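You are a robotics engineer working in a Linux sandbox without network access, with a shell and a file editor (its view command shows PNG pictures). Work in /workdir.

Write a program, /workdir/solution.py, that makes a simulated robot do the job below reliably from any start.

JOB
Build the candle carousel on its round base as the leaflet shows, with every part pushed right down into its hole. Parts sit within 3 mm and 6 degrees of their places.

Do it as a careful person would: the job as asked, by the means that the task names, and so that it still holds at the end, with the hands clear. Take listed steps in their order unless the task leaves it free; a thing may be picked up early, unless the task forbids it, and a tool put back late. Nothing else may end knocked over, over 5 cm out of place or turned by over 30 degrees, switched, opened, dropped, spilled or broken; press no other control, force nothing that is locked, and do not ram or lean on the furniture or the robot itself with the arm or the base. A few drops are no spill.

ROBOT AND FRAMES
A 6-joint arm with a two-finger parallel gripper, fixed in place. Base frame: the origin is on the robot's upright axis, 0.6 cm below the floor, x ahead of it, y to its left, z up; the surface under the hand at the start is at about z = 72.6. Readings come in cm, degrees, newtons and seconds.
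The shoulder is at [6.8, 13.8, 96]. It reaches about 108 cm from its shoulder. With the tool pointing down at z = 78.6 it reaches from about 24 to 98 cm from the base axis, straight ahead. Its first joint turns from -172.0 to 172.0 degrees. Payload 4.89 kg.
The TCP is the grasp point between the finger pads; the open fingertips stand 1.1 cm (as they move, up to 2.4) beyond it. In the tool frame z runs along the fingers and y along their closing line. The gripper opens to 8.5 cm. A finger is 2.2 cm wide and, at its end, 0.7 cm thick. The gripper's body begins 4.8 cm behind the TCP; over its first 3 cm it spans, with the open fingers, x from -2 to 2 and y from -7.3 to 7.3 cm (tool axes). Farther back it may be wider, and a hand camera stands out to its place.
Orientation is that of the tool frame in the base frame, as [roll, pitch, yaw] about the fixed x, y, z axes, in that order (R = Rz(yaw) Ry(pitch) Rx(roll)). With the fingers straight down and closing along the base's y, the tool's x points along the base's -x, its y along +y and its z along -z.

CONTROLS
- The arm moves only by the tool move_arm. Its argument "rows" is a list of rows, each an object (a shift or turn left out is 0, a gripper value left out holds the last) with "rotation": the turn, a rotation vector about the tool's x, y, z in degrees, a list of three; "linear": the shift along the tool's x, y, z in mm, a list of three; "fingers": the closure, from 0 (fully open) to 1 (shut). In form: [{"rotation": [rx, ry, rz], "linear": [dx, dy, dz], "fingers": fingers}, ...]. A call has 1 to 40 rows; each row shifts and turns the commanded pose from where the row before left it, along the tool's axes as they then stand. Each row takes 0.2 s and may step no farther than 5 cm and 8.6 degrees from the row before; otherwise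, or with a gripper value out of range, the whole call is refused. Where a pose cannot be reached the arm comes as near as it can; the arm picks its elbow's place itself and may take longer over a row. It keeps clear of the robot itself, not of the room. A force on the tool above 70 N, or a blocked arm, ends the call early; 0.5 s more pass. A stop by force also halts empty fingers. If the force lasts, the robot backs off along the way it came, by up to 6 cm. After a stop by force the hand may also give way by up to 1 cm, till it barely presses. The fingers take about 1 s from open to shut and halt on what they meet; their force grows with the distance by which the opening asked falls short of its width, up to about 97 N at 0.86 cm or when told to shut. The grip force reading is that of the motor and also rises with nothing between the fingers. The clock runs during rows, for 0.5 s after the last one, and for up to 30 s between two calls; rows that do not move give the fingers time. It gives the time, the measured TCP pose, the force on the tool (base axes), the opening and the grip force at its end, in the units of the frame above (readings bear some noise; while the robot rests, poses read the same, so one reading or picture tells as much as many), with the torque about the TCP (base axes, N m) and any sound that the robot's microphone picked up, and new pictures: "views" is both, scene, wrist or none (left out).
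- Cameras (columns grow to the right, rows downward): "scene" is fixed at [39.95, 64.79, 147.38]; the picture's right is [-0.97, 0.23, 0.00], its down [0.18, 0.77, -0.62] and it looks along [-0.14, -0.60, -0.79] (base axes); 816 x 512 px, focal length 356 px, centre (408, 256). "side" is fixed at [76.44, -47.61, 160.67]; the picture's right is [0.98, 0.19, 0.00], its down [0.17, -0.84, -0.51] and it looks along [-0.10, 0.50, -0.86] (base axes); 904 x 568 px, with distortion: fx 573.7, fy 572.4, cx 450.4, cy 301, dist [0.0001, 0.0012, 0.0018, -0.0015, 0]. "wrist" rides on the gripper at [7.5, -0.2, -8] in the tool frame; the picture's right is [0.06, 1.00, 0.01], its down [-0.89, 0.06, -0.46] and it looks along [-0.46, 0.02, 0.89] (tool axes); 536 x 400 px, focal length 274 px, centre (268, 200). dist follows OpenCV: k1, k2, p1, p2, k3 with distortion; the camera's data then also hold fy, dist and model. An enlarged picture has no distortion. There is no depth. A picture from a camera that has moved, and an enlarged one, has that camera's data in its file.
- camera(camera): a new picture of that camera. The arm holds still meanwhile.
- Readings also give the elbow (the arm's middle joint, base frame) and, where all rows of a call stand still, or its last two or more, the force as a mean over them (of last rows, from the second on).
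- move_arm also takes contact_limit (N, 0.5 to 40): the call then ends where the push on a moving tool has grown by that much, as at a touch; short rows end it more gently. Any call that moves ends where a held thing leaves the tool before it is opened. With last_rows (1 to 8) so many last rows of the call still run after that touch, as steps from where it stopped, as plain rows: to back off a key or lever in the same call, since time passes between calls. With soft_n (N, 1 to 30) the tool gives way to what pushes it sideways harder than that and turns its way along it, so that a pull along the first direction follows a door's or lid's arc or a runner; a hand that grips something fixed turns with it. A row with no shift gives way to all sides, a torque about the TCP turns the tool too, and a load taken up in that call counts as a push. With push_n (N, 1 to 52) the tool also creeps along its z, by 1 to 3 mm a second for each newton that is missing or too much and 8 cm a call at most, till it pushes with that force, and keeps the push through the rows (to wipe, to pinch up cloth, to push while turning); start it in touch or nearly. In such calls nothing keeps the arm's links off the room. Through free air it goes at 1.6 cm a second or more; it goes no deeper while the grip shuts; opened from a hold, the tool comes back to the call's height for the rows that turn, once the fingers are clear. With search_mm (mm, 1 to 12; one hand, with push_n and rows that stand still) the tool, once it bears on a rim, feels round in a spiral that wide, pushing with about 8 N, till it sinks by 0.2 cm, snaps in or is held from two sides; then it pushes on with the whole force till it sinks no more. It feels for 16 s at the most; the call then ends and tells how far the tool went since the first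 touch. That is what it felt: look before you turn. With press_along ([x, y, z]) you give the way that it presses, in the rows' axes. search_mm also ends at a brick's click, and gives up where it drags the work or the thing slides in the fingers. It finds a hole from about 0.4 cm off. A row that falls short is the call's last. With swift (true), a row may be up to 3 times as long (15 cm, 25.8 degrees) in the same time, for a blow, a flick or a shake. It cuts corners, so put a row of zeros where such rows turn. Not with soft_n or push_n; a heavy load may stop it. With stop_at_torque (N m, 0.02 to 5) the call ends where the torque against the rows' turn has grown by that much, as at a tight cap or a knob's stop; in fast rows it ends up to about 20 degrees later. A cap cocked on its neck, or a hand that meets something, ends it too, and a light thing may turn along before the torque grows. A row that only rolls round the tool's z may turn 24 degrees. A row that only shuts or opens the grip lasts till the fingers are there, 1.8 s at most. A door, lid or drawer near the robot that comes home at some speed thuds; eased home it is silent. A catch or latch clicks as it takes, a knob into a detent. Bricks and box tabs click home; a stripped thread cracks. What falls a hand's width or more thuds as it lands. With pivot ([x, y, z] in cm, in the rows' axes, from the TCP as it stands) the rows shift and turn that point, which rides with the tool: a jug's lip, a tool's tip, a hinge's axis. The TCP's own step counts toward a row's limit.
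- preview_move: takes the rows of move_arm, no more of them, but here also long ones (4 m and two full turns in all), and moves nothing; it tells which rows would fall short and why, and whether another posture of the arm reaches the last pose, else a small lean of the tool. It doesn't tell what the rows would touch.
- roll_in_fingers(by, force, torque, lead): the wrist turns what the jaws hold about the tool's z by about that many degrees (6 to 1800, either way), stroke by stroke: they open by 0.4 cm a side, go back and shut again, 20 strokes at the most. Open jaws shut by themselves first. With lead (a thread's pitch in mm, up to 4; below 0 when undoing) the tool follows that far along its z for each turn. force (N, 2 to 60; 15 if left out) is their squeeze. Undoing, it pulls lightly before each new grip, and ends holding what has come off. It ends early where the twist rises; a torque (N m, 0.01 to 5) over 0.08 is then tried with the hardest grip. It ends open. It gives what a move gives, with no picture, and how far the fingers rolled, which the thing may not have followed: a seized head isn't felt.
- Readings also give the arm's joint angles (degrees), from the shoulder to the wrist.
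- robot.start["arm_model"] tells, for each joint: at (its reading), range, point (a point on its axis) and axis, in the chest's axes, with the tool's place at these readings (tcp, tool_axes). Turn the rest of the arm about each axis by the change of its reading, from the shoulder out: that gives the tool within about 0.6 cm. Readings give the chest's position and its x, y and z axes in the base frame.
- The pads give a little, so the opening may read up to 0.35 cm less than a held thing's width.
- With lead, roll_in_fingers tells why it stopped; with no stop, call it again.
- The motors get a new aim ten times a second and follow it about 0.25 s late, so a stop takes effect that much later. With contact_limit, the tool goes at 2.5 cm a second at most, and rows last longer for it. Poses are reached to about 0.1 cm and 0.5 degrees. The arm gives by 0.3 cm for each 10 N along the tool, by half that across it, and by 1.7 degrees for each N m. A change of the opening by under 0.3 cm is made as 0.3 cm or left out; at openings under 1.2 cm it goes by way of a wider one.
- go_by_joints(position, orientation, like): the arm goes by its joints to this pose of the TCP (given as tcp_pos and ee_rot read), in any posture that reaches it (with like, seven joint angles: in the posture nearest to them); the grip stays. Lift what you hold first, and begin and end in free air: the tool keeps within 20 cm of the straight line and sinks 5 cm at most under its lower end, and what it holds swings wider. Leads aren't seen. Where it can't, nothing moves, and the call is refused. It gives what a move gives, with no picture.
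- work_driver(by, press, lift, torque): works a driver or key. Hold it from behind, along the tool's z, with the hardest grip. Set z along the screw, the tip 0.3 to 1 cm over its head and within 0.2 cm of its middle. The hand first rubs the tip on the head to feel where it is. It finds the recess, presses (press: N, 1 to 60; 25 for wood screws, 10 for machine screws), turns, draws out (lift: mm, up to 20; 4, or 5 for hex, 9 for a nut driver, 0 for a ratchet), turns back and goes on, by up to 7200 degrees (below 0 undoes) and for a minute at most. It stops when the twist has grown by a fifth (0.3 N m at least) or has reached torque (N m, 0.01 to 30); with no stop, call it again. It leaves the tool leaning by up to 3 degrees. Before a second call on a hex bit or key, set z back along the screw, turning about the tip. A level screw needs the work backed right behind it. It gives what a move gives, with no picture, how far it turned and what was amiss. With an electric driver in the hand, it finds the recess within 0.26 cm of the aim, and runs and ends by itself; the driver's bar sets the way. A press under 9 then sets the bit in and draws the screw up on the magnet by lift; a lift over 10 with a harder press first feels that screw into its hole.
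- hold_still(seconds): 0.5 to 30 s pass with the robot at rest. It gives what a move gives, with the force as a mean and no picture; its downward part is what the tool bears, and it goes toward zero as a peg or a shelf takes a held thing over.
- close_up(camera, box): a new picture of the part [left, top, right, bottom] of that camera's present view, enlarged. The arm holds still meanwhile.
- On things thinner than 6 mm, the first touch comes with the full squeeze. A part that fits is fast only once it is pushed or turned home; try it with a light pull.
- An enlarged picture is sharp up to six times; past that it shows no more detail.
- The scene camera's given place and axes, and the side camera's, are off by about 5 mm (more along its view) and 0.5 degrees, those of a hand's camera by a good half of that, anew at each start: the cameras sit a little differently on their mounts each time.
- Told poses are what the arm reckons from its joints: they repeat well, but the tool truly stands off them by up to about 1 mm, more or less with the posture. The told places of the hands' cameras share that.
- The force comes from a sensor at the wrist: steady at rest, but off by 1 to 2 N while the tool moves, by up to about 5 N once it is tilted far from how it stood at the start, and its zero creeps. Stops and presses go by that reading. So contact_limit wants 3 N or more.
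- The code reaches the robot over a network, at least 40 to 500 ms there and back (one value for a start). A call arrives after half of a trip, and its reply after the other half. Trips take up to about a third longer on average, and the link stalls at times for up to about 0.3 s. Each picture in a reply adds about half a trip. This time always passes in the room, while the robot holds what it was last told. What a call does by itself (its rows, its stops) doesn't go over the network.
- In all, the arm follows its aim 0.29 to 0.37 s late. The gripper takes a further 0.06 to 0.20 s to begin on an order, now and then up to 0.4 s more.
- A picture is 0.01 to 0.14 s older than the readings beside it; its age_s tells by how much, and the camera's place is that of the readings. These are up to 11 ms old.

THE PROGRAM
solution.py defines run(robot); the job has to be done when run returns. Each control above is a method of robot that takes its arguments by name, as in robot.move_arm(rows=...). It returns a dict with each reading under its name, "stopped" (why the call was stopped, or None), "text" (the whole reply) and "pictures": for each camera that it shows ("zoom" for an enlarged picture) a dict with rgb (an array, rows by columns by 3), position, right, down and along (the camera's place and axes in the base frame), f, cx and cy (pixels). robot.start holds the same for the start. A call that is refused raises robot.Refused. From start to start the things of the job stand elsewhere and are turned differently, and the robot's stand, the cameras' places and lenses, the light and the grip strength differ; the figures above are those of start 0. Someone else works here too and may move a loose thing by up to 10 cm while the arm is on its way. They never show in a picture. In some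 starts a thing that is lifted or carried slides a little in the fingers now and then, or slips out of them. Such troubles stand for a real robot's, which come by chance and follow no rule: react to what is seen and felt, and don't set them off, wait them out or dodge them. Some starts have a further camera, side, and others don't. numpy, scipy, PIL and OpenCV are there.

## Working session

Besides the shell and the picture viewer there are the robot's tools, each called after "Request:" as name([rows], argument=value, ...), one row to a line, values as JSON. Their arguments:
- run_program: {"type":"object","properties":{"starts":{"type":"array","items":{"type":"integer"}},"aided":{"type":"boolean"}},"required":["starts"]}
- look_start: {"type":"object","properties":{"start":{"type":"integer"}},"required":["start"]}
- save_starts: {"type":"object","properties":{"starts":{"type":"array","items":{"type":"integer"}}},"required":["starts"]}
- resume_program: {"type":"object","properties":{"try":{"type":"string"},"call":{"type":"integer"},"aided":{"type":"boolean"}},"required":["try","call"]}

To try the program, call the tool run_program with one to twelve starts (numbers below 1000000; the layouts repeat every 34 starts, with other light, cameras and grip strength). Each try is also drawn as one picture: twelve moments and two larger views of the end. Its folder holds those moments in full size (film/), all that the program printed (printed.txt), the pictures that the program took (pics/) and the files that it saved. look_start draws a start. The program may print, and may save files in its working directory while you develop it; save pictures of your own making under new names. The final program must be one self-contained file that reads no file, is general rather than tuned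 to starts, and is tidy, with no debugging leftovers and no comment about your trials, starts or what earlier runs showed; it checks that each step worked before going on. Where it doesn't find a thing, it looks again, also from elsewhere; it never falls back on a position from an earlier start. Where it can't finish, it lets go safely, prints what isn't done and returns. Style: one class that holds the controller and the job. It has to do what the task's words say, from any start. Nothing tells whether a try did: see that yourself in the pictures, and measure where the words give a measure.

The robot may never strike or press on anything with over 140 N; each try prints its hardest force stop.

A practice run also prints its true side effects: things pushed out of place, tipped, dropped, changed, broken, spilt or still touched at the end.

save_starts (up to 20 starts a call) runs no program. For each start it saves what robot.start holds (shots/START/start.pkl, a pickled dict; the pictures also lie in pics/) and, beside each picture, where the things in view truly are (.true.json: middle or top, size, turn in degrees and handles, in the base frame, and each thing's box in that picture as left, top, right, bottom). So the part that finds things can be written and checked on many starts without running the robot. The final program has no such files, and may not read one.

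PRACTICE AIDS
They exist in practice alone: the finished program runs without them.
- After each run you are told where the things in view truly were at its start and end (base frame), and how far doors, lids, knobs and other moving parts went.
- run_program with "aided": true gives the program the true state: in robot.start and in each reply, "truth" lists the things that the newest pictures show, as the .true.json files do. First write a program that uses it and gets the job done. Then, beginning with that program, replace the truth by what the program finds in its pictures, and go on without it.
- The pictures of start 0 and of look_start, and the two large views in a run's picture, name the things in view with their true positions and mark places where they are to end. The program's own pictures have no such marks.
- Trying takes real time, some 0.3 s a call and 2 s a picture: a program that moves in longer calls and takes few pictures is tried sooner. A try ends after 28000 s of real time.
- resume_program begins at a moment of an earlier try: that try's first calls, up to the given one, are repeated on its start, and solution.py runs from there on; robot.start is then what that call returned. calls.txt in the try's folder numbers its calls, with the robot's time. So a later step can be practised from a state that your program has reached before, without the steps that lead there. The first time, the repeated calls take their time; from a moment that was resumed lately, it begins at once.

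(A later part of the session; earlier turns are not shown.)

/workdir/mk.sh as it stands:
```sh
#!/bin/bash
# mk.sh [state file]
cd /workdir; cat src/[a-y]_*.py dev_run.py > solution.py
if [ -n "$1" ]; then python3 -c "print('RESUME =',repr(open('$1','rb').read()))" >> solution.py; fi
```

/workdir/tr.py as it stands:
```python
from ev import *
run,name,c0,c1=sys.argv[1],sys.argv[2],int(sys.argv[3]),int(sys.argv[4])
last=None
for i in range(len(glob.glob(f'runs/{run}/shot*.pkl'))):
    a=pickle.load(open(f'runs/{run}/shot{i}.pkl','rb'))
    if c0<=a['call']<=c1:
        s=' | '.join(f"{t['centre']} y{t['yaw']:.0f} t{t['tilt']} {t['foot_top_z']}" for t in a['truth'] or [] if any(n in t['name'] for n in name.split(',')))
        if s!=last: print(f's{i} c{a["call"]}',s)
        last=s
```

```bash
cd /workdir && export OMP_NUM_THREADS=1; (python3 dry.py 23 $(seq 0 2 33) > /tmp/d0.txt 2>&1 &) ; (python3 dry.py 17 $(seq 1 2 33 | grep -v -x -e 17 -e 23) > /tmp/d1.txt 2>&1 &); sleep 570; cat /tmp/d0.txt /tmp/d1.txt
```

```text
23 035_start4103 va10@[19. 19.] lay (16s) tu1 tr2 tr2 tr2 pi0 pi0 pi0 pi0 cr1 ca1 ca0 ca0 ca0 hu0 va7 va3 va3 va9@[-23.  34.] lay va3 va9@[ 2. 37.] DRAG [array([17.2, 35.8,  0. ])] ['vane']
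0 033_start374 (6s) tu1 tr2 tr2 tr2 pi0 pi0 pi0 pi0 cr1 ca0 ca0 ca0 ca0 hu0 va2 va2 va2 va3 va5 va9@[-13.  33.] NOWAY lay va7 []
2 031_start784 va22@[21. 10.] lay (13s) tu1 tr2 tr2 tr2 pi0 pi0 pi0 pi0 cr1 ca0 ca0 ca0 ca0 hu0 va2 va2 va2 va2 va3 va7 []
4 029_start140 (6s) tu1 tr2 tr2 tr2 pi0 pi0 pi0 pi0 cr1 ca1 ca0 ca0 ca0 hu0 va2 va2 va2 va2 va3 va12@[-24.  14.] lay va5 []
6 026_start6 (6s) tu1 tr2 tr2 tr2 pi0 pi0 pi0 pi0 cr1 ca0 ca0 ca0 ca0 hu1 va6 va3 va3 va3 va3 va5 []
8 032_start1810 va6@[18. 35.] lay (12s) tu1 tr2 tr2 tr2 pi0 pi0 pi0 pi0 cr1 ca0 ca0 ca0 ca0 hu1 va3 va9@[ 3. 14.] va3 va3 va3 va5 []
10 029_start146 (7s) tu1 tr2 tr2 tr2 pi0 pi0 pi0 pi0 cr1 ca0 ca0 ca0 ca0 hu1 va2 va3 va3 va3 va21@[20. 30.] lay va3 DRAG [array([-3.3, 35.6,  0.4])] ['vane']
12 031_start2834 (6s) tu1 tr2 tr2 tr2 pi0 pi0 pi0 pi0 cr1 ca0 ca0 ca0 ca0 hu0 va2 va2 va2 va2 va2 va5 []
14 031_start3448 (5s) tu1 tr2 tr2 tr2 pi1 pi0 pi0 pi1 cr1 ca0 ca0 ca0 ca0 hu0 va2 va3 va3 va3 va3 va5 []
18 032_start460 (6s) tu1 tr2 tr2 tr3 pi0 pi0 pi0 pi0 cr1 ca0 ca0 ca0 ca1 hu1 va2 va2 va2 va2 va2 va5 []
20 032_start1482 (7s) tu1 tr2 tr2 tr2 pi0 pi0 pi0 pi1 cr1 ca0 ca0 ca0 ca0 hu1 va7 va3 va3 va3 va3 va9@[-16.  32.] NOWAY lay va5 []
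22 035_start4374 (7s) tu1 tr2 tr2 tr2 pi0 pi0 pi0 pi0 cr1 ca0 ca0 ca0 ca0 hu0 va4 va3 va3 va3 va8@[14. 32.] DRAG [array([-6.2, 35.9,  0.4])] ['vane']
24 024_start24 (7s) tu1 tr2 tr2 tr2 pi0 pi0 pi0 pi0 cr2 ca0 ca0 ca0 ca0 hu1 va2 va3 va3 va3 va3 va6 []
26 026_start26 (6s) tu1 tr2 tr2 tr2 pi0 pi0 pi0 pi0 cr1 ca0 ca0 ca0 ca0 hu0 va2 va2 va2 va2 va6 va8 NOWAY lay va5 []
28 026_start28 (7s) tu0 tr2 tr2 tr3 pi0 pi0 pi0 pi0 cr1 ca0 ca0 ca0 ca1 hu1 va2 va2 va2 va2 va3 va5 []
30 035_start4212 (6s) tu1 tr2 tr2 tr2 pi0 pi0 pi0 pi0 cr1 ca0 ca0 ca0 ca0 hu0 va2 va2 va2 va3 va3 va8 []
32 035_start4248 (7s) tu1 tr2 tr2 tr2 pi0 pi0 pi0 pi1 cr1 ca0 ca0 ca0 ca0 hu0 va2 va2 va2 va2 va3 va9@[-16.  10.] NOWAY lay va5 []
17 035_start4301 va4@[17. -2.] lay (14s) tu24@[ 17. -18.] lay tu4 tr10@[-14.  -6.] tr2 tr2 pi0 pi0 pi0 pi0 cr2 ca0 ca0 ca0 ca0 hu0 va3 va5 va3 va3 va3 va7 NOWAY lay va5 []
1 029_start137 (6s) tu1 tr2 tr2 tr2 pi0 pi0 pi0 pi0 cr1 ca0 ca0 ca0 ca0 hu0 va2 va2 va3 va3 va4 va8 NOWAY lay va5 []
3 035_start4423 (5s) tu1 tr2 tr2 tr2 pi0 pi0 pi0 pi0 cr2 ca0 ca0 ca0 ca0 hu1 va2 va3 va3 va3 va3 va5 []
5 032_start1263 va3@[16.  4.] lay (10s) tu1 tr2 tr2 tr2 pi0 pi0 pi0 pi0 cr1 ca1 ca0 ca0 ca0 hu0 va3 va2 va2 va2 va4 va8 NOWAY lay va5 []
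7 035_start4393 (5s) tu1 tr2 tr2 tr2 pi0 pi0 pi0 pi0 cr1 ca0 ca0 ca0 ca0 hu0 va2 va3 va3 va3 va3 va5 []
9 032_start2287 va5@[17.  2.] lay (15s) tu1 tr2 tr2 tr2 pi0 pi0 pi0 pi0 cr2 ca0 ca0 ca0 ca0 hu1 va5 va3 va3 va3 va3 va9@[-18.  32.] NOWAY lay va8 lay va6 []
11 033_start2425 (5s) tu1 tr2 tr2 tr2 pi0 pi0 pi0 pi0 cr1 ca0 ca0 ca0 ca0 hu0 va2 va2 va2 va2 va2 va6 []
13 031_start3311 (5s) tu1 tr2 tr2 tr2 pi0 pi0 pi0 pi0 cr2 ca0 ca0 ca0 ca0 hu1 va2 va3 va3 va3 va4 va9@[20. 34.] lay va5 []
15 035_start4469 (6s) tu1 tr2 tr2 tr3 pi0 pi0 pi0 pi0 cr1 ca0 ca0 ca0 ca0 hu0 va2 va3 va4 va7 va7 va10@[-17.  33.] NOWAY lay va8 lay va5 []
19 035_start4337 (7s) tu1 tr2 tr2 tr2 pi0 pi0 pi0 pi0 cr1 ca0 ca0 ca0 ca0 hu0 va2 va2 va2 va2 va3 va10@[19. 31.] NOWAY lay va5 []
21 032_start2027 (7s) tu1 tr2 tr2 tr2 pi0 pi0 pi0 pi0 cr1 ca0 ca0 ca0 ca0 hu1 va2 va3 va3 va3 va3 va12@[13. 31.] NOWAY lay va7 NOWAY lay va5 []
25 035_start4139 (6s) tu1 tr2 tr2 tr2 pi0 pi0 pi1 pi1 cr1 ca1 ca0 ca0 ca0 hu0 va2 va2 va3 va3 va3 va10@[11. 38.] NOWAY lay va7 NOWAY lay va5 []
29 029_start63 (6s) tu1 tr2 tr2 tr12@[-20.  -5.] pi0 pi0 pi0 pi0 cr1 ca0 ca0 ca0 ca0 hu0 va2 va2 va2 va3 va7 va9@[-22.   9.] NOWAY lay va5 []
31 029_start65 (9s) tu1 tr2 tr2 tr11@[-20.   1.] lay tr6 pi0 pi0 pi0 pi0 cr1 ca0 ca0 ca0 ca0 hu0 va2 va2 va2 va3 va7 va14@[-15.  26.] []
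33 035_start4283 (6s) tu1 tr2 tr2 tr2 pi0 pi0 pi0 pi0 cr1 ca0 ca0 ca0 ca0 hu0 va2 va2 va3 va3 va3 va5 []
```

```bash
cd /workdir && ./mk.sh && python3 -c "import ast;ast.parse(open('solution.py').read())"
```

```text
(no output)
```

Request:
run_program(starts=[4103,4139,4175,4283,4301,374,784,65], aided=true)

```text
start 4103: the program ran to its end; ended at 1369 s after 765 calls; force stops 0; side effects: none; picture: runs/038_start4103/film.png
truly, at the start (base frame, cm): carousel turntable middle [79.6, 45.2, 81.8], turned -95.0 degrees; small turned tree middle [37.3, 42.5, 74.9], turned -111.0 degrees; small turned tree middle [40.7, 68.9, 74.9], turned -82.0 degrees; small turned tree middle [46.9, 35.7, 74.9], turned 31.0 degrees; turned pillar middle [82.8, 36.0, 79.9], turned -40.0 degrees; turned pillar middle [86.6, 40.6, 79.9], turned -103.0 degrees; turned pillar middle [86.7, 32.7, 79.9], turned 82.0 degrees; turned pillar middle [90.6, 37.2, 79.9], turned 127.0 degrees; carousel cross middle [73.5, 26.1, 72.5], turned -178.0 degrees; thin candle middle [39.5, 46.9, 75.8], turned -147.0 degrees; thin candle middle [42.8, 50.8, 75.8], turned -109.0 degrees; thin candle middle [52.5, 62.4, 75.8], turned 113.0 degrees; thin candle middle [55.9, 66.4, 75.8], turned 73.0 degrees; vane hub middle [59.2, 27.1, 74.0], turned -91.0 degrees; wooden vane middle [24.7, 53.2, 72.4], turned 9.0 degrees; wooden vane middle [34.2, 57.2, 74.1], turned 140.0 degrees
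truly, at the end (base frame, cm): carousel turntable middle [60.7, 48.3, 82.4], turned -39.0 degrees; small turned tree middle [59.7, 51.1, 77.1], turned 166.0 degrees; small turned tree middle [63.7, 47.8, 77.1], turned 24.0 degrees; small turned tree middle [58.8, 45.9, 77.1], turned 173.0 degrees; turned pillar middle [60.2, 54.6, 79.9], turned -29.0 degrees; turned pillar middle [67.2, 48.8, 79.9], turned 169.0 degrees; turned pillar middle [61.3, 41.8, 79.9], turned 118.0 degrees; turned pillar middle [54.3, 47.7, 79.9], turned 131.0 degrees; carousel cross middle [60.8, 48.3, 86.3], turned -175.0 degrees; thin candle middle [54.2, 53.6, 77.5], turned 37.0 degrees; thin candle middle [55.3, 41.7, 77.5], turned -126.0 degrees; thin candle middle [66.2, 54.8, 77.5], turned 15.0 degrees; thin candle middle [67.2, 42.7, 77.5], turned 122.0 degrees; vane hub middle [60.7, 48.3, 92.2], turned -42.0 degrees; wooden vane middle [59.5, 42.4, 92.7], turned -102.0 degrees; wooden vane middle [56.3, 52.2, 92.7], turned 138.0 degrees
The carousel is built.

start 4139: the program ran to its end; ended at 1358 s after 750 calls; force stops 0; side effects: none; picture: runs/038_start4139/film.png
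truly, at the start (base frame, cm): carousel turntable middle [91.2, 29.0, 83.1], turned -109.0 degrees; small turned tree middle [42.1, 35.5, 75.2], turned 29.0 degrees; small turned tree middle [60.7, 40.3, 76.1], turned 2.0 degrees; small turned tree middle [59.1, 21.9, 76.1], turned 3.0 degrees; turned pillar middle [93.1, 19.3, 81.1], turned -68.0 degrees; turned pillar middle [97.6, 23.4, 81.1], turned -95.0 degrees; turned pillar middle [96.7, 15.4, 81.1], turned -108.0 degrees; turned pillar middle [101.1, 19.5, 81.1], turned 137.0 degrees; carousel cross middle [80.8, 7.7, 73.6], turned 158.0 degrees; thin candle middle [50.3, 38.5, 77.0], turned -115.0 degrees; thin candle middle [54.8, 39.6, 77.0], turned 174.0 degrees; thin candle middle [66.2, 49.9, 77.0], turned -22.0 degrees; thin candle middle [70.7, 51.2, 77.0], turned -122.0 degrees; vane hub middle [68.9, 17.3, 75.2], turned 24.0 degrees; wooden vane middle [33.7, 47.5, 74.4], turned -38.0 degrees; wooden vane middle [46.9, 47.2, 75.3], turned 132.0 degrees
truly, at the end (base frame, cm): carousel turntable middle [72.5, 34.5, 83.7], turned -47.0 degrees; small turned tree middle [70.2, 32.4, 78.3], turned -77.0 degrees; small turned tree middle [75.4, 33.6, 78.3], turned 22.0 degrees; small turned tree middle [71.8, 37.5, 78.3], turned -99.0 degrees; turned pillar middle [72.8, 41.1, 81.1], turned -71.0 degrees; turned pillar middle [65.9, 34.9, 81.1], turned -130.0 degrees; turned pillar middle [79.0, 34.2, 81.1], turned -50.0 degrees; turned pillar middle [72.2, 28.0, 81.1], turned -160.0 degrees; carousel cross middle [72.5, 34.6, 87.7], turned 178.0 degrees; thin candle middle [78.3, 28.0, 78.8], turned -122.0 degrees; thin candle middle [66.0, 28.7, 78.7], turned 98.0 degrees; thin candle middle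 [78.9, 40.4, 78.7], turned 173.0 degrees; thin candle middle [66.6, 41.0, 78.7], turned -132.0 degrees; vane hub middle [72.5, 34.5, 93.7], turned 15.0 degrees; wooden vane middle [70.9, 28.7, 94.2], turned -105.0 degrees; wooden vane middle [74.0, 40.4, 94.2], turned 75.0 degrees
the fingers didn't get the cross
The carousel is built.

start 4175: the program ran to its end; ended at 5127 s after 2596 calls; force stops 0; side effects: none; picture: runs/038_start4175/film.png
truly, at the start (base frame, cm): carousel turntable middle [80.2, 13.1, 83.8], turned -14.0 degrees; small turned tree middle [51.9, 33.8, 76.5], turned -58.0 degrees; small turned tree middle [53.7, 5.9, 76.5], turned 32.0 degrees; small turned tree middle [44.8, 5.9, 75.6], turned 67.0 degrees; turned pillar middle [81.2, 2.9, 81.8], turned 110.0 degrees; turned pillar middle [86.2, 6.6, 81.8], turned -146.0 degrees; turned pillar middle [84.5, -1.5, 81.8], turned -1.0 degrees; turned pillar middle [89.5, 2.2, 81.8], turned -122.0 degrees; carousel cross middle [66.9, -8.1, 74.0], turned 38.0 degrees; thin candle middle [39.5, 24.7, 77.5], turned 179.0 degrees; thin candle middle [43.9, 27.9, 77.5], turned -11.0 degrees; thin candle middle [56.7, 37.4, 77.5], turned 29.0 degrees; thin candle middle [62.6, 38.2, 77.5], turned -47.0 degrees; vane hub middle [34.2, 23.0, 75.6], turned -75.0 degrees; wooden vane middle [28.7, 29.6, 73.7], turned 91.0 degrees; wooden vane middle [42.9, 39.9, 74.2], turned 52.0 degrees
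truly, at the end (base frame, cm): carousel turntable middle [63.8, 18.2, 84.4], turned 66.0 degrees; small turned tree middle [66.7, 16.9, 78.8], turned -54.0 degrees; small turned tree middle [63.4, 21.4, 78.8], turned -115.0 degrees; small turned tree middle [61.3, 16.3, 78.8], turned -135.0 degrees; turned pillar middle [57.2, 19.3, 81.8], turned 102.0 degrees; turned pillar middle [65.0, 24.9, 81.8], turned -147.0 degrees; turned pillar middle [62.7, 11.5, 81.8], turned -71.0 degrees; turned pillar middle [70.5, 17.0, 81.8], turned -157.0 degrees; carousel cross middle [63.9, 18.2, 88.6], turned 80.0 degrees; thin candle middle [56.5, 13.0, 79.3], turned 90.0 degrees; thin candle middle [69.0, 10.7, 79.3], turned -163.0 degrees; thin candle middle [58.7, 25.5, 79.3], turned 72.0 degrees; thin candle middle [71.2, 23.3, 79.3], turned -104.0 degrees; vane hub middle [63.8, 18.2, 94.7], turned -54.0 degrees; wooden vane middle [60.2, 23.3, 95.0], turned 126.0 degrees; wooden vane middle [45.7, 37.7, 74.2], turned 51.0 degrees
the vane slipped out of the fingers
the turntable isn't where it was
the fingers didn't get the tree
the fingers didn't get the tree
the fingers didn't get the tree
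the fingers didn't get the tree
the fingers didn't get the tree
the fingers didn't get the tree
the fingers didn't get the tree
the fingers didn't get the tree
the fingers didn't get the tree
the vane isn't where it was
a vane is missing
a vane is missing
a vane is missing
a vane is missing
a vane is missing
a vane is missing
a vane is missing
a vane is missing
a vane is missing
Not done: 1 x vane not put in

start 4283: the program ran to its end; ended at 1336 s after 648 calls; force stops 0; side effects: none; picture: runs/038_start4283/film.png
truly, at the start (base frame, cm): carousel turntable middle [78.6, 42.3, 83.5], turned -33.0 degrees; small turned tree middle [40.7, 48.3, 76.6], turned 19.0 degrees; small turned tree middle [39.9, 32.4, 76.6], turned 70.0 degrees; small turned tree middle [53.1, 22.3, 75.7], turned 23.0 degrees; turned pillar middle [82.8, 33.6, 81.5], turned 117.0 degrees; turned pillar middle [86.1, 38.6, 81.5], turned -50.0 degrees; turned pillar middle [87.2, 30.8, 81.5], turned -126.0 degrees; turned pillar middle [90.4, 35.8, 81.5], turned 13.0 degrees; carousel cross middle [73.7, 19.7, 74.2], turned 85.0 degrees; thin candle middle [38.6, 38.8, 77.5], turned 13.0 degrees; thin candle middle [41.4, 43.2, 77.5], turned 33.0 degrees; thin candle middle [48.3, 53.7, 77.5], turned 135.0 degrees; thin candle middle [52.4, 60.2, 77.5], turned -68.0 degrees; vane hub middle [44.8, 28.8, 75.7], turned 0.0 degrees; wooden vane middle [29.0, 43.8, 75.8], turned 147.0 degrees; wooden vane middle [32.0, 48.4, 75.8], turned 147.0 degrees
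truly, at the end (base frame, cm): carousel turntable middle [59.4, 42.8, 84.0], turned -33.0 degrees; small turned tree middle [57.8, 40.3, 78.8], turned 108.0 degrees; small turned tree middle [58.1, 45.5, 78.8], turned 67.0 degrees; small turned tree middle [62.4, 42.6, 78.8], turned 119.0 degrees; turned pillar middle [58.1, 49.1, 81.5], turned -148.0 degrees; turned pillar middle [53.1, 41.5, 81.5], turned -86.0 degrees; turned pillar middle [65.8, 44.2, 81.5], turned -98.0 degrees; turned pillar middle [60.8, 36.5, 81.5], turned -137.0 degrees; carousel cross middle [59.5, 42.9, 88.0], turned 102.0 degrees; thin candle middle [52.3, 47.5, 79.2], turned 69.0 degrees; thin candle middle [66.6, 38.2, 79.2], turned 27.0 degrees; thin candle middle [64.0, 50.0, 79.2], turned 115.0 degrees; thin candle middle [54.8, 35.7, 79.2], turned -40.0 degrees; vane hub middle [59.4, 42.8, 93.8], turned -33.0 degrees; wooden vane middle [54.1, 40.1, 94.3], turned -153.0 degrees; wooden vane middle [59.1, 36.8, 94.3], turned -93.0 degrees
The carousel is built.

start 4301: the program ran to its end; ended at 1326 s after 759 calls; force stops 0; side effects: none; picture: runs/038_start4301/film.png
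truly, at the start (base frame, cm): carousel turntable middle [97.0, 18.2, 75.1], turned -27.0 degrees; small turned tree middle [33.5, 24.9, 75.4], turned -14.0 degrees; small turned tree middle [46.1, 18.2, 76.3], turned 62.0 degrees; small turned tree middle [59.0, 8.2, 74.4], turned -59.0 degrees; turned pillar middle [82.9, 2.7, 81.2], turned 54.0 degrees; turned pillar middle [87.7, 6.2, 81.2], turned -38.0 degrees; turned pillar middle [85.9, -1.5, 81.2], turned -57.0 degrees; turned pillar middle [91.6, -0.1, 81.2], turned 152.0 degrees; carousel cross middle [69.3, -6.2, 73.9], turned 94.0 degrees; thin candle middle [43.0, 25.6, 77.2], turned 34.0 degrees; thin candle middle [50.0, 25.0, 77.2], turned -61.0 degrees; thin candle middle [59.9, 35.3, 77.2], turned 95.0 degrees; thin candle middle [65.2, 36.5, 77.2], turned 131.0 degrees; vane hub middle [59.2, 0.1, 75.4], turned -26.0 degrees; wooden vane middle [36.6, 31.4, 75.5], turned 126.0 degrees; wooden vane middle [41.0, 34.6, 75.5], turned 126.0 degrees
truly, at the end (base frame, cm): carousel turntable middle [64.4, 19.6, 83.7], turned 67.0 degrees; small turned tree middle [62.1, 17.8, 78.5], turned 134.0 degrees; small turned tree middle [64.1, 22.6, 78.5], turned -132.0 degrees; small turned tree middle [67.2, 18.5, 78.5], turned -14.0 degrees; turned pillar middle [65.4, 26.0, 81.2], turned -157.0 degrees; turned pillar middle [58.1, 20.6, 81.2], turned -9.0 degrees; turned pillar middle [70.7, 18.7, 81.2], turned -22.0 degrees; turned pillar middle [63.5, 13.4, 81.2], turned -157.0 degrees; carousel cross middle [64.4, 19.7, 87.6], turned 82.0 degrees; thin candle middle [57.6, 14.7, 79.0], turned 130.0 degrees; thin candle middle [59.4, 26.4, 78.9], turned -75.0 degrees; thin candle middle [69.4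, 12.8, 78.9], turned -158.0 degrees; thin candle middle [71.2, 24.6, 78.9], turned 24.0 degrees; vane hub middle [64.4, 19.6, 93.4], turned 8.0 degrees; wooden vane middle [68.1, 15.0, 94.0], turned -52.0 degrees; wooden vane middle [60.8, 24.3, 93.9], turned 128.0 degrees
The carousel is built.

start 374: the program ran to its end; ended at 1368 s after 754 calls; force stops 7, the hardest at 108 N; side effects: carousel cross is still touched; carousel turntable is still touched; picture: runs/038_start374/film.png
truly, at the start (base frame, cm): carousel turntable middle [87.0, -4.5, 83.5], turned -84.0 degrees; small turned tree middle [57.7, -10.7, 76.4], turned -114.0 degrees; small turned tree middle [51.7, -7.4, 75.5], turned -85.0 degrees; small turned tree middle [59.4, 20.5, 76.4], turned 138.0 degrees; turned pillar middle [87.1, -14.4, 81.5], turned -59.0 degrees; turned pillar middle [92.3, -11.3, 81.5], turned 90.0 degrees; turned pillar middle [89.9, -19.0, 81.5], turned -59.0 degrees; turned pillar middle [95.1, -15.8, 81.5], turned 125.0 degrees; carousel cross middle [72.3, -22.8, 73.9], turned 36.0 degrees; thin candle middle [48.7, 10.1, 77.3], turned 103.0 degrees; thin candle middle [53.2, 12.9, 77.3], turned -16.0 degrees; thin candle middle [64.7, 22.5, 77.3], turned 4.0 degrees; thin candle middle [70.9, 23.7, 77.3], turned 76.0 degrees; vane hub middle [63.9, -10.9, 75.5], turned 132.0 degrees; wooden vane middle [41.1, 14.1, 74.1], turned -75.0 degrees; wooden vane middle [37.0, 27.8, 74.4], turned 154.0 degrees
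truly, at the end (base frame, cm): carousel turntable middle [69.6, -16.2, 80.0], turned 71.0 degrees; small turned tree middle [61.9, -6.1, 74.5], turned -175.0 degrees; small turned tree middle [78.4, -18.1, 74.5], turned -37.0 degrees; small turned tree middle [73.8, -15.7, 74.5], turned 126.0 degrees; turned pillar middle [79.7, 3.4, 75.3], turned -106.0 degrees; turned pillar middle [74.5, 7.2, 75.9], turned -86.0 degrees; turned pillar middle [72.4, -3.1, 74.4], turned 102.0 degrees; turned pillar middle [59.7, 9.0, 81.5], turned 105.0 degrees; carousel cross middle [74.0, -19.2, 81.1], turned -124.0 degrees; thin candle middle [44.8, 13.9, 77.3], turned 105.0 degrees; thin candle middle [49.4, 16.5, 77.3], turned -16.0 degrees; thin candle middle [58.3, 26.8, 75.9], turned 18.0 degrees; thin candle middle [67.5, 26.8, 77.3], turned 74.0 degrees; vane hub middle [58.7, -7.1, 75.5], turned 138.0 degrees; wooden vane middle [37.5, 17.7, 74.1], turned -77.0 degrees; wooden vane middle [33.8, 31.7, 74.5], turned 158.0 degrees
the pillar slipped out of the fingers
the cross isn't where it was
the cross isn't seen in the fingers
the turntable isn't where it was
the turntable isn't where it was
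the arm didn't arrive (stopped in row 14: the force on the tool passed its limit at 108 N (the readings are from after the stop); the commanded pose is now the measured one)
the cross isn't seen in the fingers
the arm didn't arrive (stopped in row 13: the force on the tool passed its limit at 88 N (the readings are from after the stop); the commanded pose is now the measured one)
the cross isn't seen in the fingers
the arm didn't arrive (stopped in row 14: the force on the tool passed its limit at 91 N (the readings are from after the stop); the commanded pose is now the measured one)
the cross isn't seen in the fingers
the arm didn't arrive (stopped in row 17: the force on the tool passed its limit at 77 N (the readings are from after the stop); the commanded pose is now the measured one)
the cross isn't seen in the fingers
the arm didn't arrive (stopped in row 19: the force on the tool passed its limit at 86 N (the readings are from after the stop); the commanded pose is now the measured one)
the cross isn't seen in the fingers
the arm didn't arrive (stopped in row 17: the force on the tool passed its limit at 75 N (the readings are from after the stop); the commanded pose is now the measured one)
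the cross isn't seen in the fingers
the arm didn't arrive (stopped in row 21: the force on the tool passed its limit at 84 N (the readings are from after the stop); the commanded pose is now the measured one)
the cross isn't seen in the fingers
the arm didn't arrive (stopped in row 22: the held thing left the tool; the commanded pose is now the measured one)
Not done: 1 x cross not put in, 4 x candle not put in, 1 x hub not put in, 6 x vane not put in

start 784: the program ran to its end; ended at 215 s after 111 calls; force stops 0; side effects: none; picture: runs/038_start784/film.png
truly, at the start (base frame, cm): carousel turntable middle [78.9, 28.4, 83.2], turned -38.0 degrees; small turned tree middle [32.2, 23.0, 75.0], turned 150.0 degrees; small turned tree middle [45.7, 16.2, 75.9], turned 162.0 degrees; small turned tree middle [52.0, 14.7, 76.2], turned -38.0 degrees; turned pillar middle [82.6, 18.8, 81.1], turned 103.0 degrees; turned pillar middle [86.5, 23.7, 81.1], turned 47.0 degrees; turned pillar middle [87.0, 15.4, 81.1], turned -112.0 degrees; turned pillar middle [90.8, 20.4, 81.1], turned -131.0 degrees; carousel cross middle [72.4, 5.0, 73.3], turned 40.0 degrees; thin candle middle [36.5, 28.5, 76.8], turned 41.0 degrees; thin candle middle [39.8, 32.8, 76.8], turned 28.0 degrees; thin candle middle [51.5, 43.7, 76.8], turned -98.0 degrees; thin candle middle [50.2, 50.0, 76.8], turned 86.0 degrees; vane hub middle [59.7, 9.4, 74.9], turned -100.0 degrees; wooden vane middle [26.9, 34.7, 75.1], turned 142.0 degrees; wooden vane middle [30.5, 39.2, 75.1], turned 142.0 degrees
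truly, at the end (base frame, cm): carousel turntable middle [78.9, 28.4, 83.2], turned -38.0 degrees; small turned tree middle [32.2, 23.0, 75.0], turned 150.0 degrees; small turned tree middle [45.7, 16.2, 75.9], turned 162.0 degrees; small turned tree middle [52.0, 14.7, 76.2], turned -38.0 degrees; turned pillar middle [82.6, 18.8, 81.1], turned 103.0 degrees; turned pillar middle [86.5, 23.7, 81.1], turned 47.0 degrees; turned pillar middle [87.0, 15.4, 81.1], turned -112.0 degrees; turned pillar middle [90.8, 20.4, 81.1], turned -131.0 degrees; carousel cross middle [72.4, 5.0, 73.3], turned 40.0 degrees; thin candle middle [36.5, 28.5, 76.8], turned 41.0 degrees; thin candle middle [39.8, 32.8, 76.8], turned 28.0 degrees; thin candle middle [51.5, 43.7, 76.8], turned -98.0 degrees; thin candle middle [50.2, 50.0, 76.8], turned 86.0 degrees; vane hub middle [59.7, 9.4, 74.9], turned -100.0 degrees; wooden vane middle [26.9, 34.7, 75.1], turned 142.0 degrees; wooden vane middle [30.5, 39.2, 75.1], turned 142.0 degrees
there is no way to lay the vane down
there is no way to lay the vane down
there is no way to lay the vane down
there is no way to lay the vane down
there is no way to lay the vane down
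there is no way to lay the vane down
there is no way to lay the vane down
there is no way to lay the vane down
there is no way to lay the vane down
there is no way to lay the vane down
there is no way to lay the vane down
there is no way to lay the vane down
there is no way to lay the vane down
there is no way to lay the vane down
there is no way to lay the vane down
there is no way to lay the vane down
there is no way to lay the vane down
Not done: 1 x turntable not put in, 3 x tree not put in, 4 x pillar not put in, 1 x cross not put in, 4 x candle not put in, 1 x hub not put in, 6 x vane not put in

start 65: the program ran to its end; ended at 1505 s after 790 calls; force stops 0; side effects: none; picture: runs/038_start65/film.png
truly, at the start (base frame, cm): carousel turntable middle [79.9, 36.3, 82.6], turned 141.0 degrees; small turned tree middle [43.7, 30.0, 75.6], turned -38.0 degrees; small turned tree middle [45.4, 21.3, 72.8], turned -32.0 degrees; small turned tree middle [39.4, 26.6, 74.4], turned -86.0 degrees; turned pillar middle [83.6, 26.8, 80.5], turned 162.0 degrees; turned pillar middle [87.4, 31.7, 80.5], turned -89.0 degrees; turned pillar middle [87.9, 23.4, 80.5], turned 150.0 degrees; turned pillar middle [91.7, 28.4, 80.5], turned -157.0 degrees; carousel cross middle [73.7, 15.6, 72.8], turned -87.0 degrees; thin candle middle [37.6, 36.4, 76.2], turned -107.0 degrees; thin candle middle [41.0, 40.7, 76.2], turned 89.0 degrees; thin candle middle [48.6, 51.7, 76.2], turned 118.0 degrees; thin candle middle [54.1, 57.6, 76.2], turned 143.0 degrees; vane hub middle [60.1, 17.4, 74.4], turned -85.0 degrees; wooden vane middle [28.0, 38.7, 72.6], turned -123.0 degrees; wooden vane middle [23.3, 47.7, 73.7], turned 146.0 degrees
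truly, at the end (base frame, cm): carousel turntable middle [59.8, 38.7, 83.2], turned 84.0 degrees; small turned tree middle [58.5, 41.6, 77.6], turned -65.0 degrees; small turned tree middle [58.0, 36.1, 77.6], turned 144.0 degrees; small turned tree middle [63.0, 38.3, 77.6], turned -164.0 degrees; turned pillar middle [66.5, 39.6, 80.5], turned 162.0 degrees; turned pillar middle [59.0, 45.4, 80.5], turned -102.0 degrees; turned pillar middle [60.7, 32.0, 80.5], turned 49.0 degrees; turned pillar middle [53.1, 37.9, 80.5], turned -170.0 degrees; carousel cross middle [59.9, 38.7, 87.3], turned -82.0 degrees; thin candle middle [54.3, 31.6, 78.0], turned -35.0 degrees; thin candle middle [52.8, 44.3, 78.0], turned 133.0 degrees; thin candle middle [65.3, 45.8, 78.0], turned 107.0 degrees; thin candle middle [66.9, 33.2, 78.0], turned 127.0 degrees; vane hub middle [59.8, 38.7, 93.5], turned -35.0 degrees; wooden vane middle [54.2, 36.0, 94.0], turned -155.0 degrees; wooden vane middle [65.0, 35.1, 94.0], turned -35.0 degrees
the hub isn't where it was
The carousel is built.
```

```bash
cd /workdir; awk '/== cross 0/{f=1} f' runs/038_start374/log.txt | grep -v 'review kind' | cut -c1-230 | head -60
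```

```text
== cross 0 call 410 parts 20 real 913 cpu 143
145 c414 before support=0.06 move=[0.04 0.13 0.00] tilt=0.25 cost=1.11 skew=0.00 grip=[0.00 0.00 2.21] axis=[-0.00 -0.00 -1.00]
146 c414 TROUBLE what=the cross isn't where it was
== cross 0 call 414 parts 20 real 922 cpu 144
168 c480 sorted proud=tu-0.01 tr-0.02 tr-0.01 tr0.02 pi0.01 pi0.03 pi-0.00 pi0.02 parts=20
== cross 0 call 480 parts 20 real 1005 cpu 164
169 c484 before support=0.66 move=[-0.08 0.04 0.00] tilt=0.19 cost=1.39 skew=0.00 grip=[0.00 0.00 2.21] axis=[-0.00 0.00 -1.00]
170 c487 shut error=[0.00 -0.01 0.01] gap=-0.01 force=[0.10 -0.80 -0.01] squeeze=17.50
171 c489 grip slid=False support=[0.60 0.60] move=[-0.00 -0.04 -0.00] turn=[0.05 -0.14 0.17]
172 c492 grip slid=False support=[0.49 0.49] move=[0.02 -0.00 -0.00] turn=[0.01 -0.14 -0.02]
173 c494 holder support=0.72 samples=176 move=[0.09 0.02 0.01] turn=[0.00 0.00 -0.01]
174 c494 grip slid=False support=[0.50 0.50] move=[-0.01 0.01 0.00] turn=[0.02 -0.07 0.04]
175 c495 holder support=0.70 samples=164 move=[-0.05 -0.00 0.02] turn=[0.14 0.16 -0.00]
176 c499 down nudge=[0.00 0.00 0.00] off=[0.02 0.01 -0.34] force=[0.06 0.73 0.49]
177 c501 push off=[-0.00 0.00 5.15] force=[-0.94 -0.07 15.39] gap=5.17 squeeze=17.10
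178 c502 grip slid=True support=[0.11 0.55] move=[-0.39 0.02 -0.42] turn=[0.08 0.11 -0.08]
179 c503 push off=[-0.04 -0.02 2.00] force=[0.16 0.23 14.49] gap=5.40 squeeze=17.50
180 c504 grip slid=True support=[0.06 0.25] move=[-0.58 0.11 -0.55] turn=[-0.28 0.81 -0.04]
181 c509 TROUBLE what=the cross isn't seen in the fingers
== cross 0 call 509 parts 20 real 1105 cpu 168
203 c575 sorted proud=tu0.02 tr-0.01 tr-0.00 tr-0.00 pi0.06 pi0.06 pi0.02 pi0.02 cr5.82 parts=20
== candle 0 call 575 parts 20 real 1184 cpu 188
204 c576 NOTE top=0.83 down=5.81
205 c583 push off=[0.25 -0.00 5.67] force=[-1.67 -0.29 28.97]
206 c584 push off=[0.22 -0.02 5.66] force=[-1.66 -0.08 37.45]
207 c585 push off=[0.27 0.03 4.14] force=[-2.14 -0.33 36.96]
208 c586 NOTE stopped=stopped in row 5: the held thing left the tool; the commanded pose is now the measured one
209 c586 push off=[0.36 -0.03 3.37] force=[-1.72 -0.76 40.53]
210 c587 push off=[0.55 -0.12 2.83] force=[-1.57 0.28 27.15]
211 c588 push off=[0.50 -0.08 1.65] force=[-2.41 0.00 42.65]
212 c589 NOTE stopped=stopped in row 1: the held thing left the tool; the commanded pose is now the measured one
213 c589 push off=[0.55 -0.09 1.70] force=[1.05 0.13 2.41]
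214 c590 push off=[0.78 -0.13 1.66] force=[-2.70 0.64 39.86]
215 c591 ease off=0.06 force=[-0.85 0.53 16.11]
226 c604 sorted proud=tu0.06 tr-0.01 tr-0.00 tr0.00 pi0.03 pi0.04 pi0.02 pi0.01 parts=20
== cross 0 call 604 parts 20 real 1297 cpu 195
248 c670 sorted proud=tu0.08 tr-0.02 tr-0.00 tr-0.02 pi0.04 pi0.05 pi0.05 pi0.04 parts=20
== cross 0 call 670 parts 20 real 1376 cpu 218
249 c674 before support=0.59 move=[-0.00 -0.02 0.00] tilt=0.06 cost=0.08 skew=0.00 grip=[-0.00 0.00 2.21] axis=[-0.00 -0.00 -1.00]
250 c677 shut error=[0.07 -0.03 0.03] gap=-0.01 force=[0.41 -0.84 -0.19] squeeze=18.90
251 c679 grip slid=True support=[0.47 0.60] move=[0.16 -0.08 0.15] turn=[0.54 0.09 -0.15]
252 c682 grip slid=False support=[0.54 0.54] move=[-0.03 0.02 -0.00] turn=[0.04 0.03 0.01]
253 c684 holder support=0.52 samples=185 move=[0.12 0.03 -0.07] turn=[0.00 0.00 0.01]
254 c684 grip slid=False support=[0.56 0.56] move=[0.00 -0.01 -0.00] turn=[0.02 0.01 -0.03]
255 c685 holder support=0.08 samples=157 move=[0.00 0.15 0.00] turn=[-0.00 -0.02 0.00]
256 c685 TROUBLE what=the turntable isn't where it was
== cross 0 call 685 parts 20 real 1417 cpu 220
257 c689 grip slid=False support=[0.52 0.60] move=[-0.02 -0.01 -0.00] turn=[-0.97 -1.52 0.09]
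258 c691 holder support=0.48 samples=180 move=[0.12 0.04 -0.04] turn=[0.00 0.00 -0.06]
259 c691 grip slid=False support=[0.57 0.57] move=[-0.01 0.01 -0.00] turn=[-0.01 -0.01 0.04]
260 c692 holder support=0.07 samples=168 move=[-0.10 -0.15 -0.00] turn=[-0.18 -0.04 0.00]
261 c692 TROUBLE what=the turntable isn't where it was
== cross 0 call 692 parts 20 real 1453 cpu 221
262 c695 NOTE stopped=stopped in row 14: the force on the tool passed its limit at 108 N (the readings are from after the stop); the commanded pose is now the measured one
263 c695 TROUBLE what=the arm didn't arrive (stopped in row 14: the force on the tool passed its limit at 108 N (the readings are from after the stop); the commanded pose is now the measured one)
== cross 0 call 695 parts 20 real 1465 cpu 221
264 c699 grip slid=False support=[0.14 0.20] move=[0.07 0.07 0.00] turn=[-0.19 4.05 -1.94]
265 c700 TROUBLE what=the cross isn't seen in the fingers
== cross 0 call 700 parts 20 real 1485 cpu 222
266 c703 NOTE stopped=stopped in row 13: the force on the tool passed its limit at 88 N (the readings are from after the stop); the commanded pose is now the measured one heard=thud
```

View /workdir/runs/038_start374/film.png

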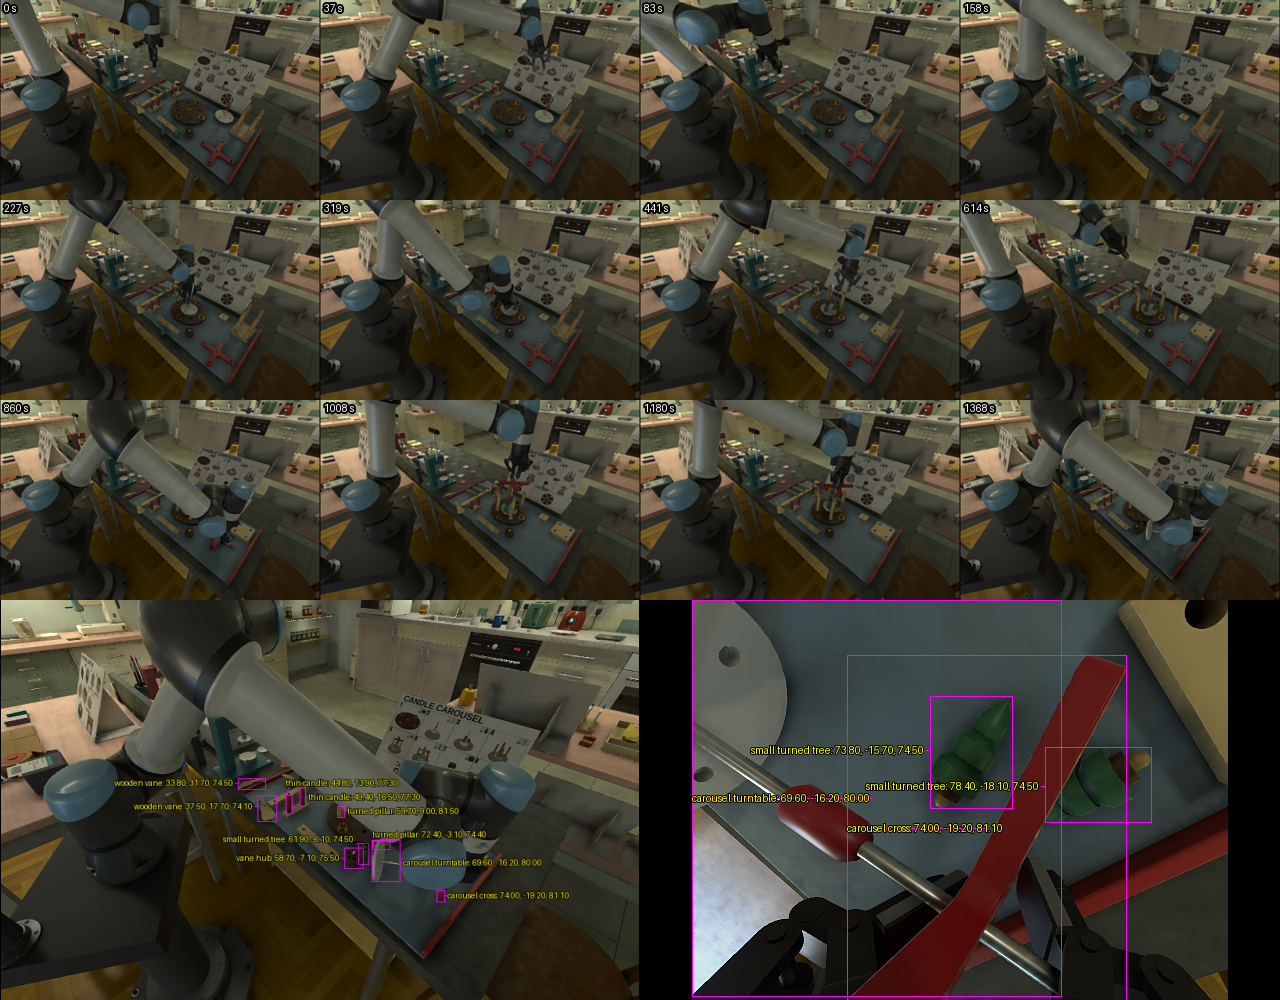

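```bash
cd /workdir && python3 tr.py 038_start374 cross,turntable 495 690 | cut -c1-200 | awk 'NR<12 || NR%12==0'; python3 ev.py 038_start374 178 180 203 226 249 251
```

```text
s136 c495 [69.7, 4.5, 84.0] y-58 t0 [74.3, 93.7] | [72.1, 6.0, 95.0] y76 t0 [94.5, 95.5]
s137 c502 [69.7, 4.5, 84.0] y-58 t0 [74.3, 93.7] | [69.7, 4.6, 93.8] y76 t0 [93.3, 94.4]
s138 c504 [69.7, 4.5, 84.0] y-58 t0 [74.3, 93.7] | [69.7, 4.6, 93.8] y76 t1 [93.1, 94.6]
s139 c512 [69.7, 4.6, 84.0] y-58 t0 [74.3, 93.7] | [69.7, 4.6, 93.8] y76 t2 [93.0, 94.7]
s161 c595 [70.0, 4.5, 84.1] y-57 t2 [74.1, 94.1] | [70.3, 4.4, 89.7] y77 t0 [89.2, 90.2]
s188 c679 [71.1, 3.5, 87.0] y-57 t4 [76.9, 97.2] | [71.4, 3.4, 92.6] y77 t0 [92.1, 93.1]
s189 c682 [69.2, 4.6, 90.9] y-57 t4 [80.8, 101.1] | [69.6, 4.5, 96.5] y77 t1 [95.9, 97.1]
s190 c684 [67.8, 7.1, 89.6] y-57 t3 [79.6, 99.7] | [68.1, 7.0, 95.2] y76 t1 [94.6, 95.8]
s192 c689 [70.2, 3.9, 91.0] y126 t9 [80.7, 101.4] | [69.7, 4.6, 96.6] y-103 t2 [95.7, 97.5]
```

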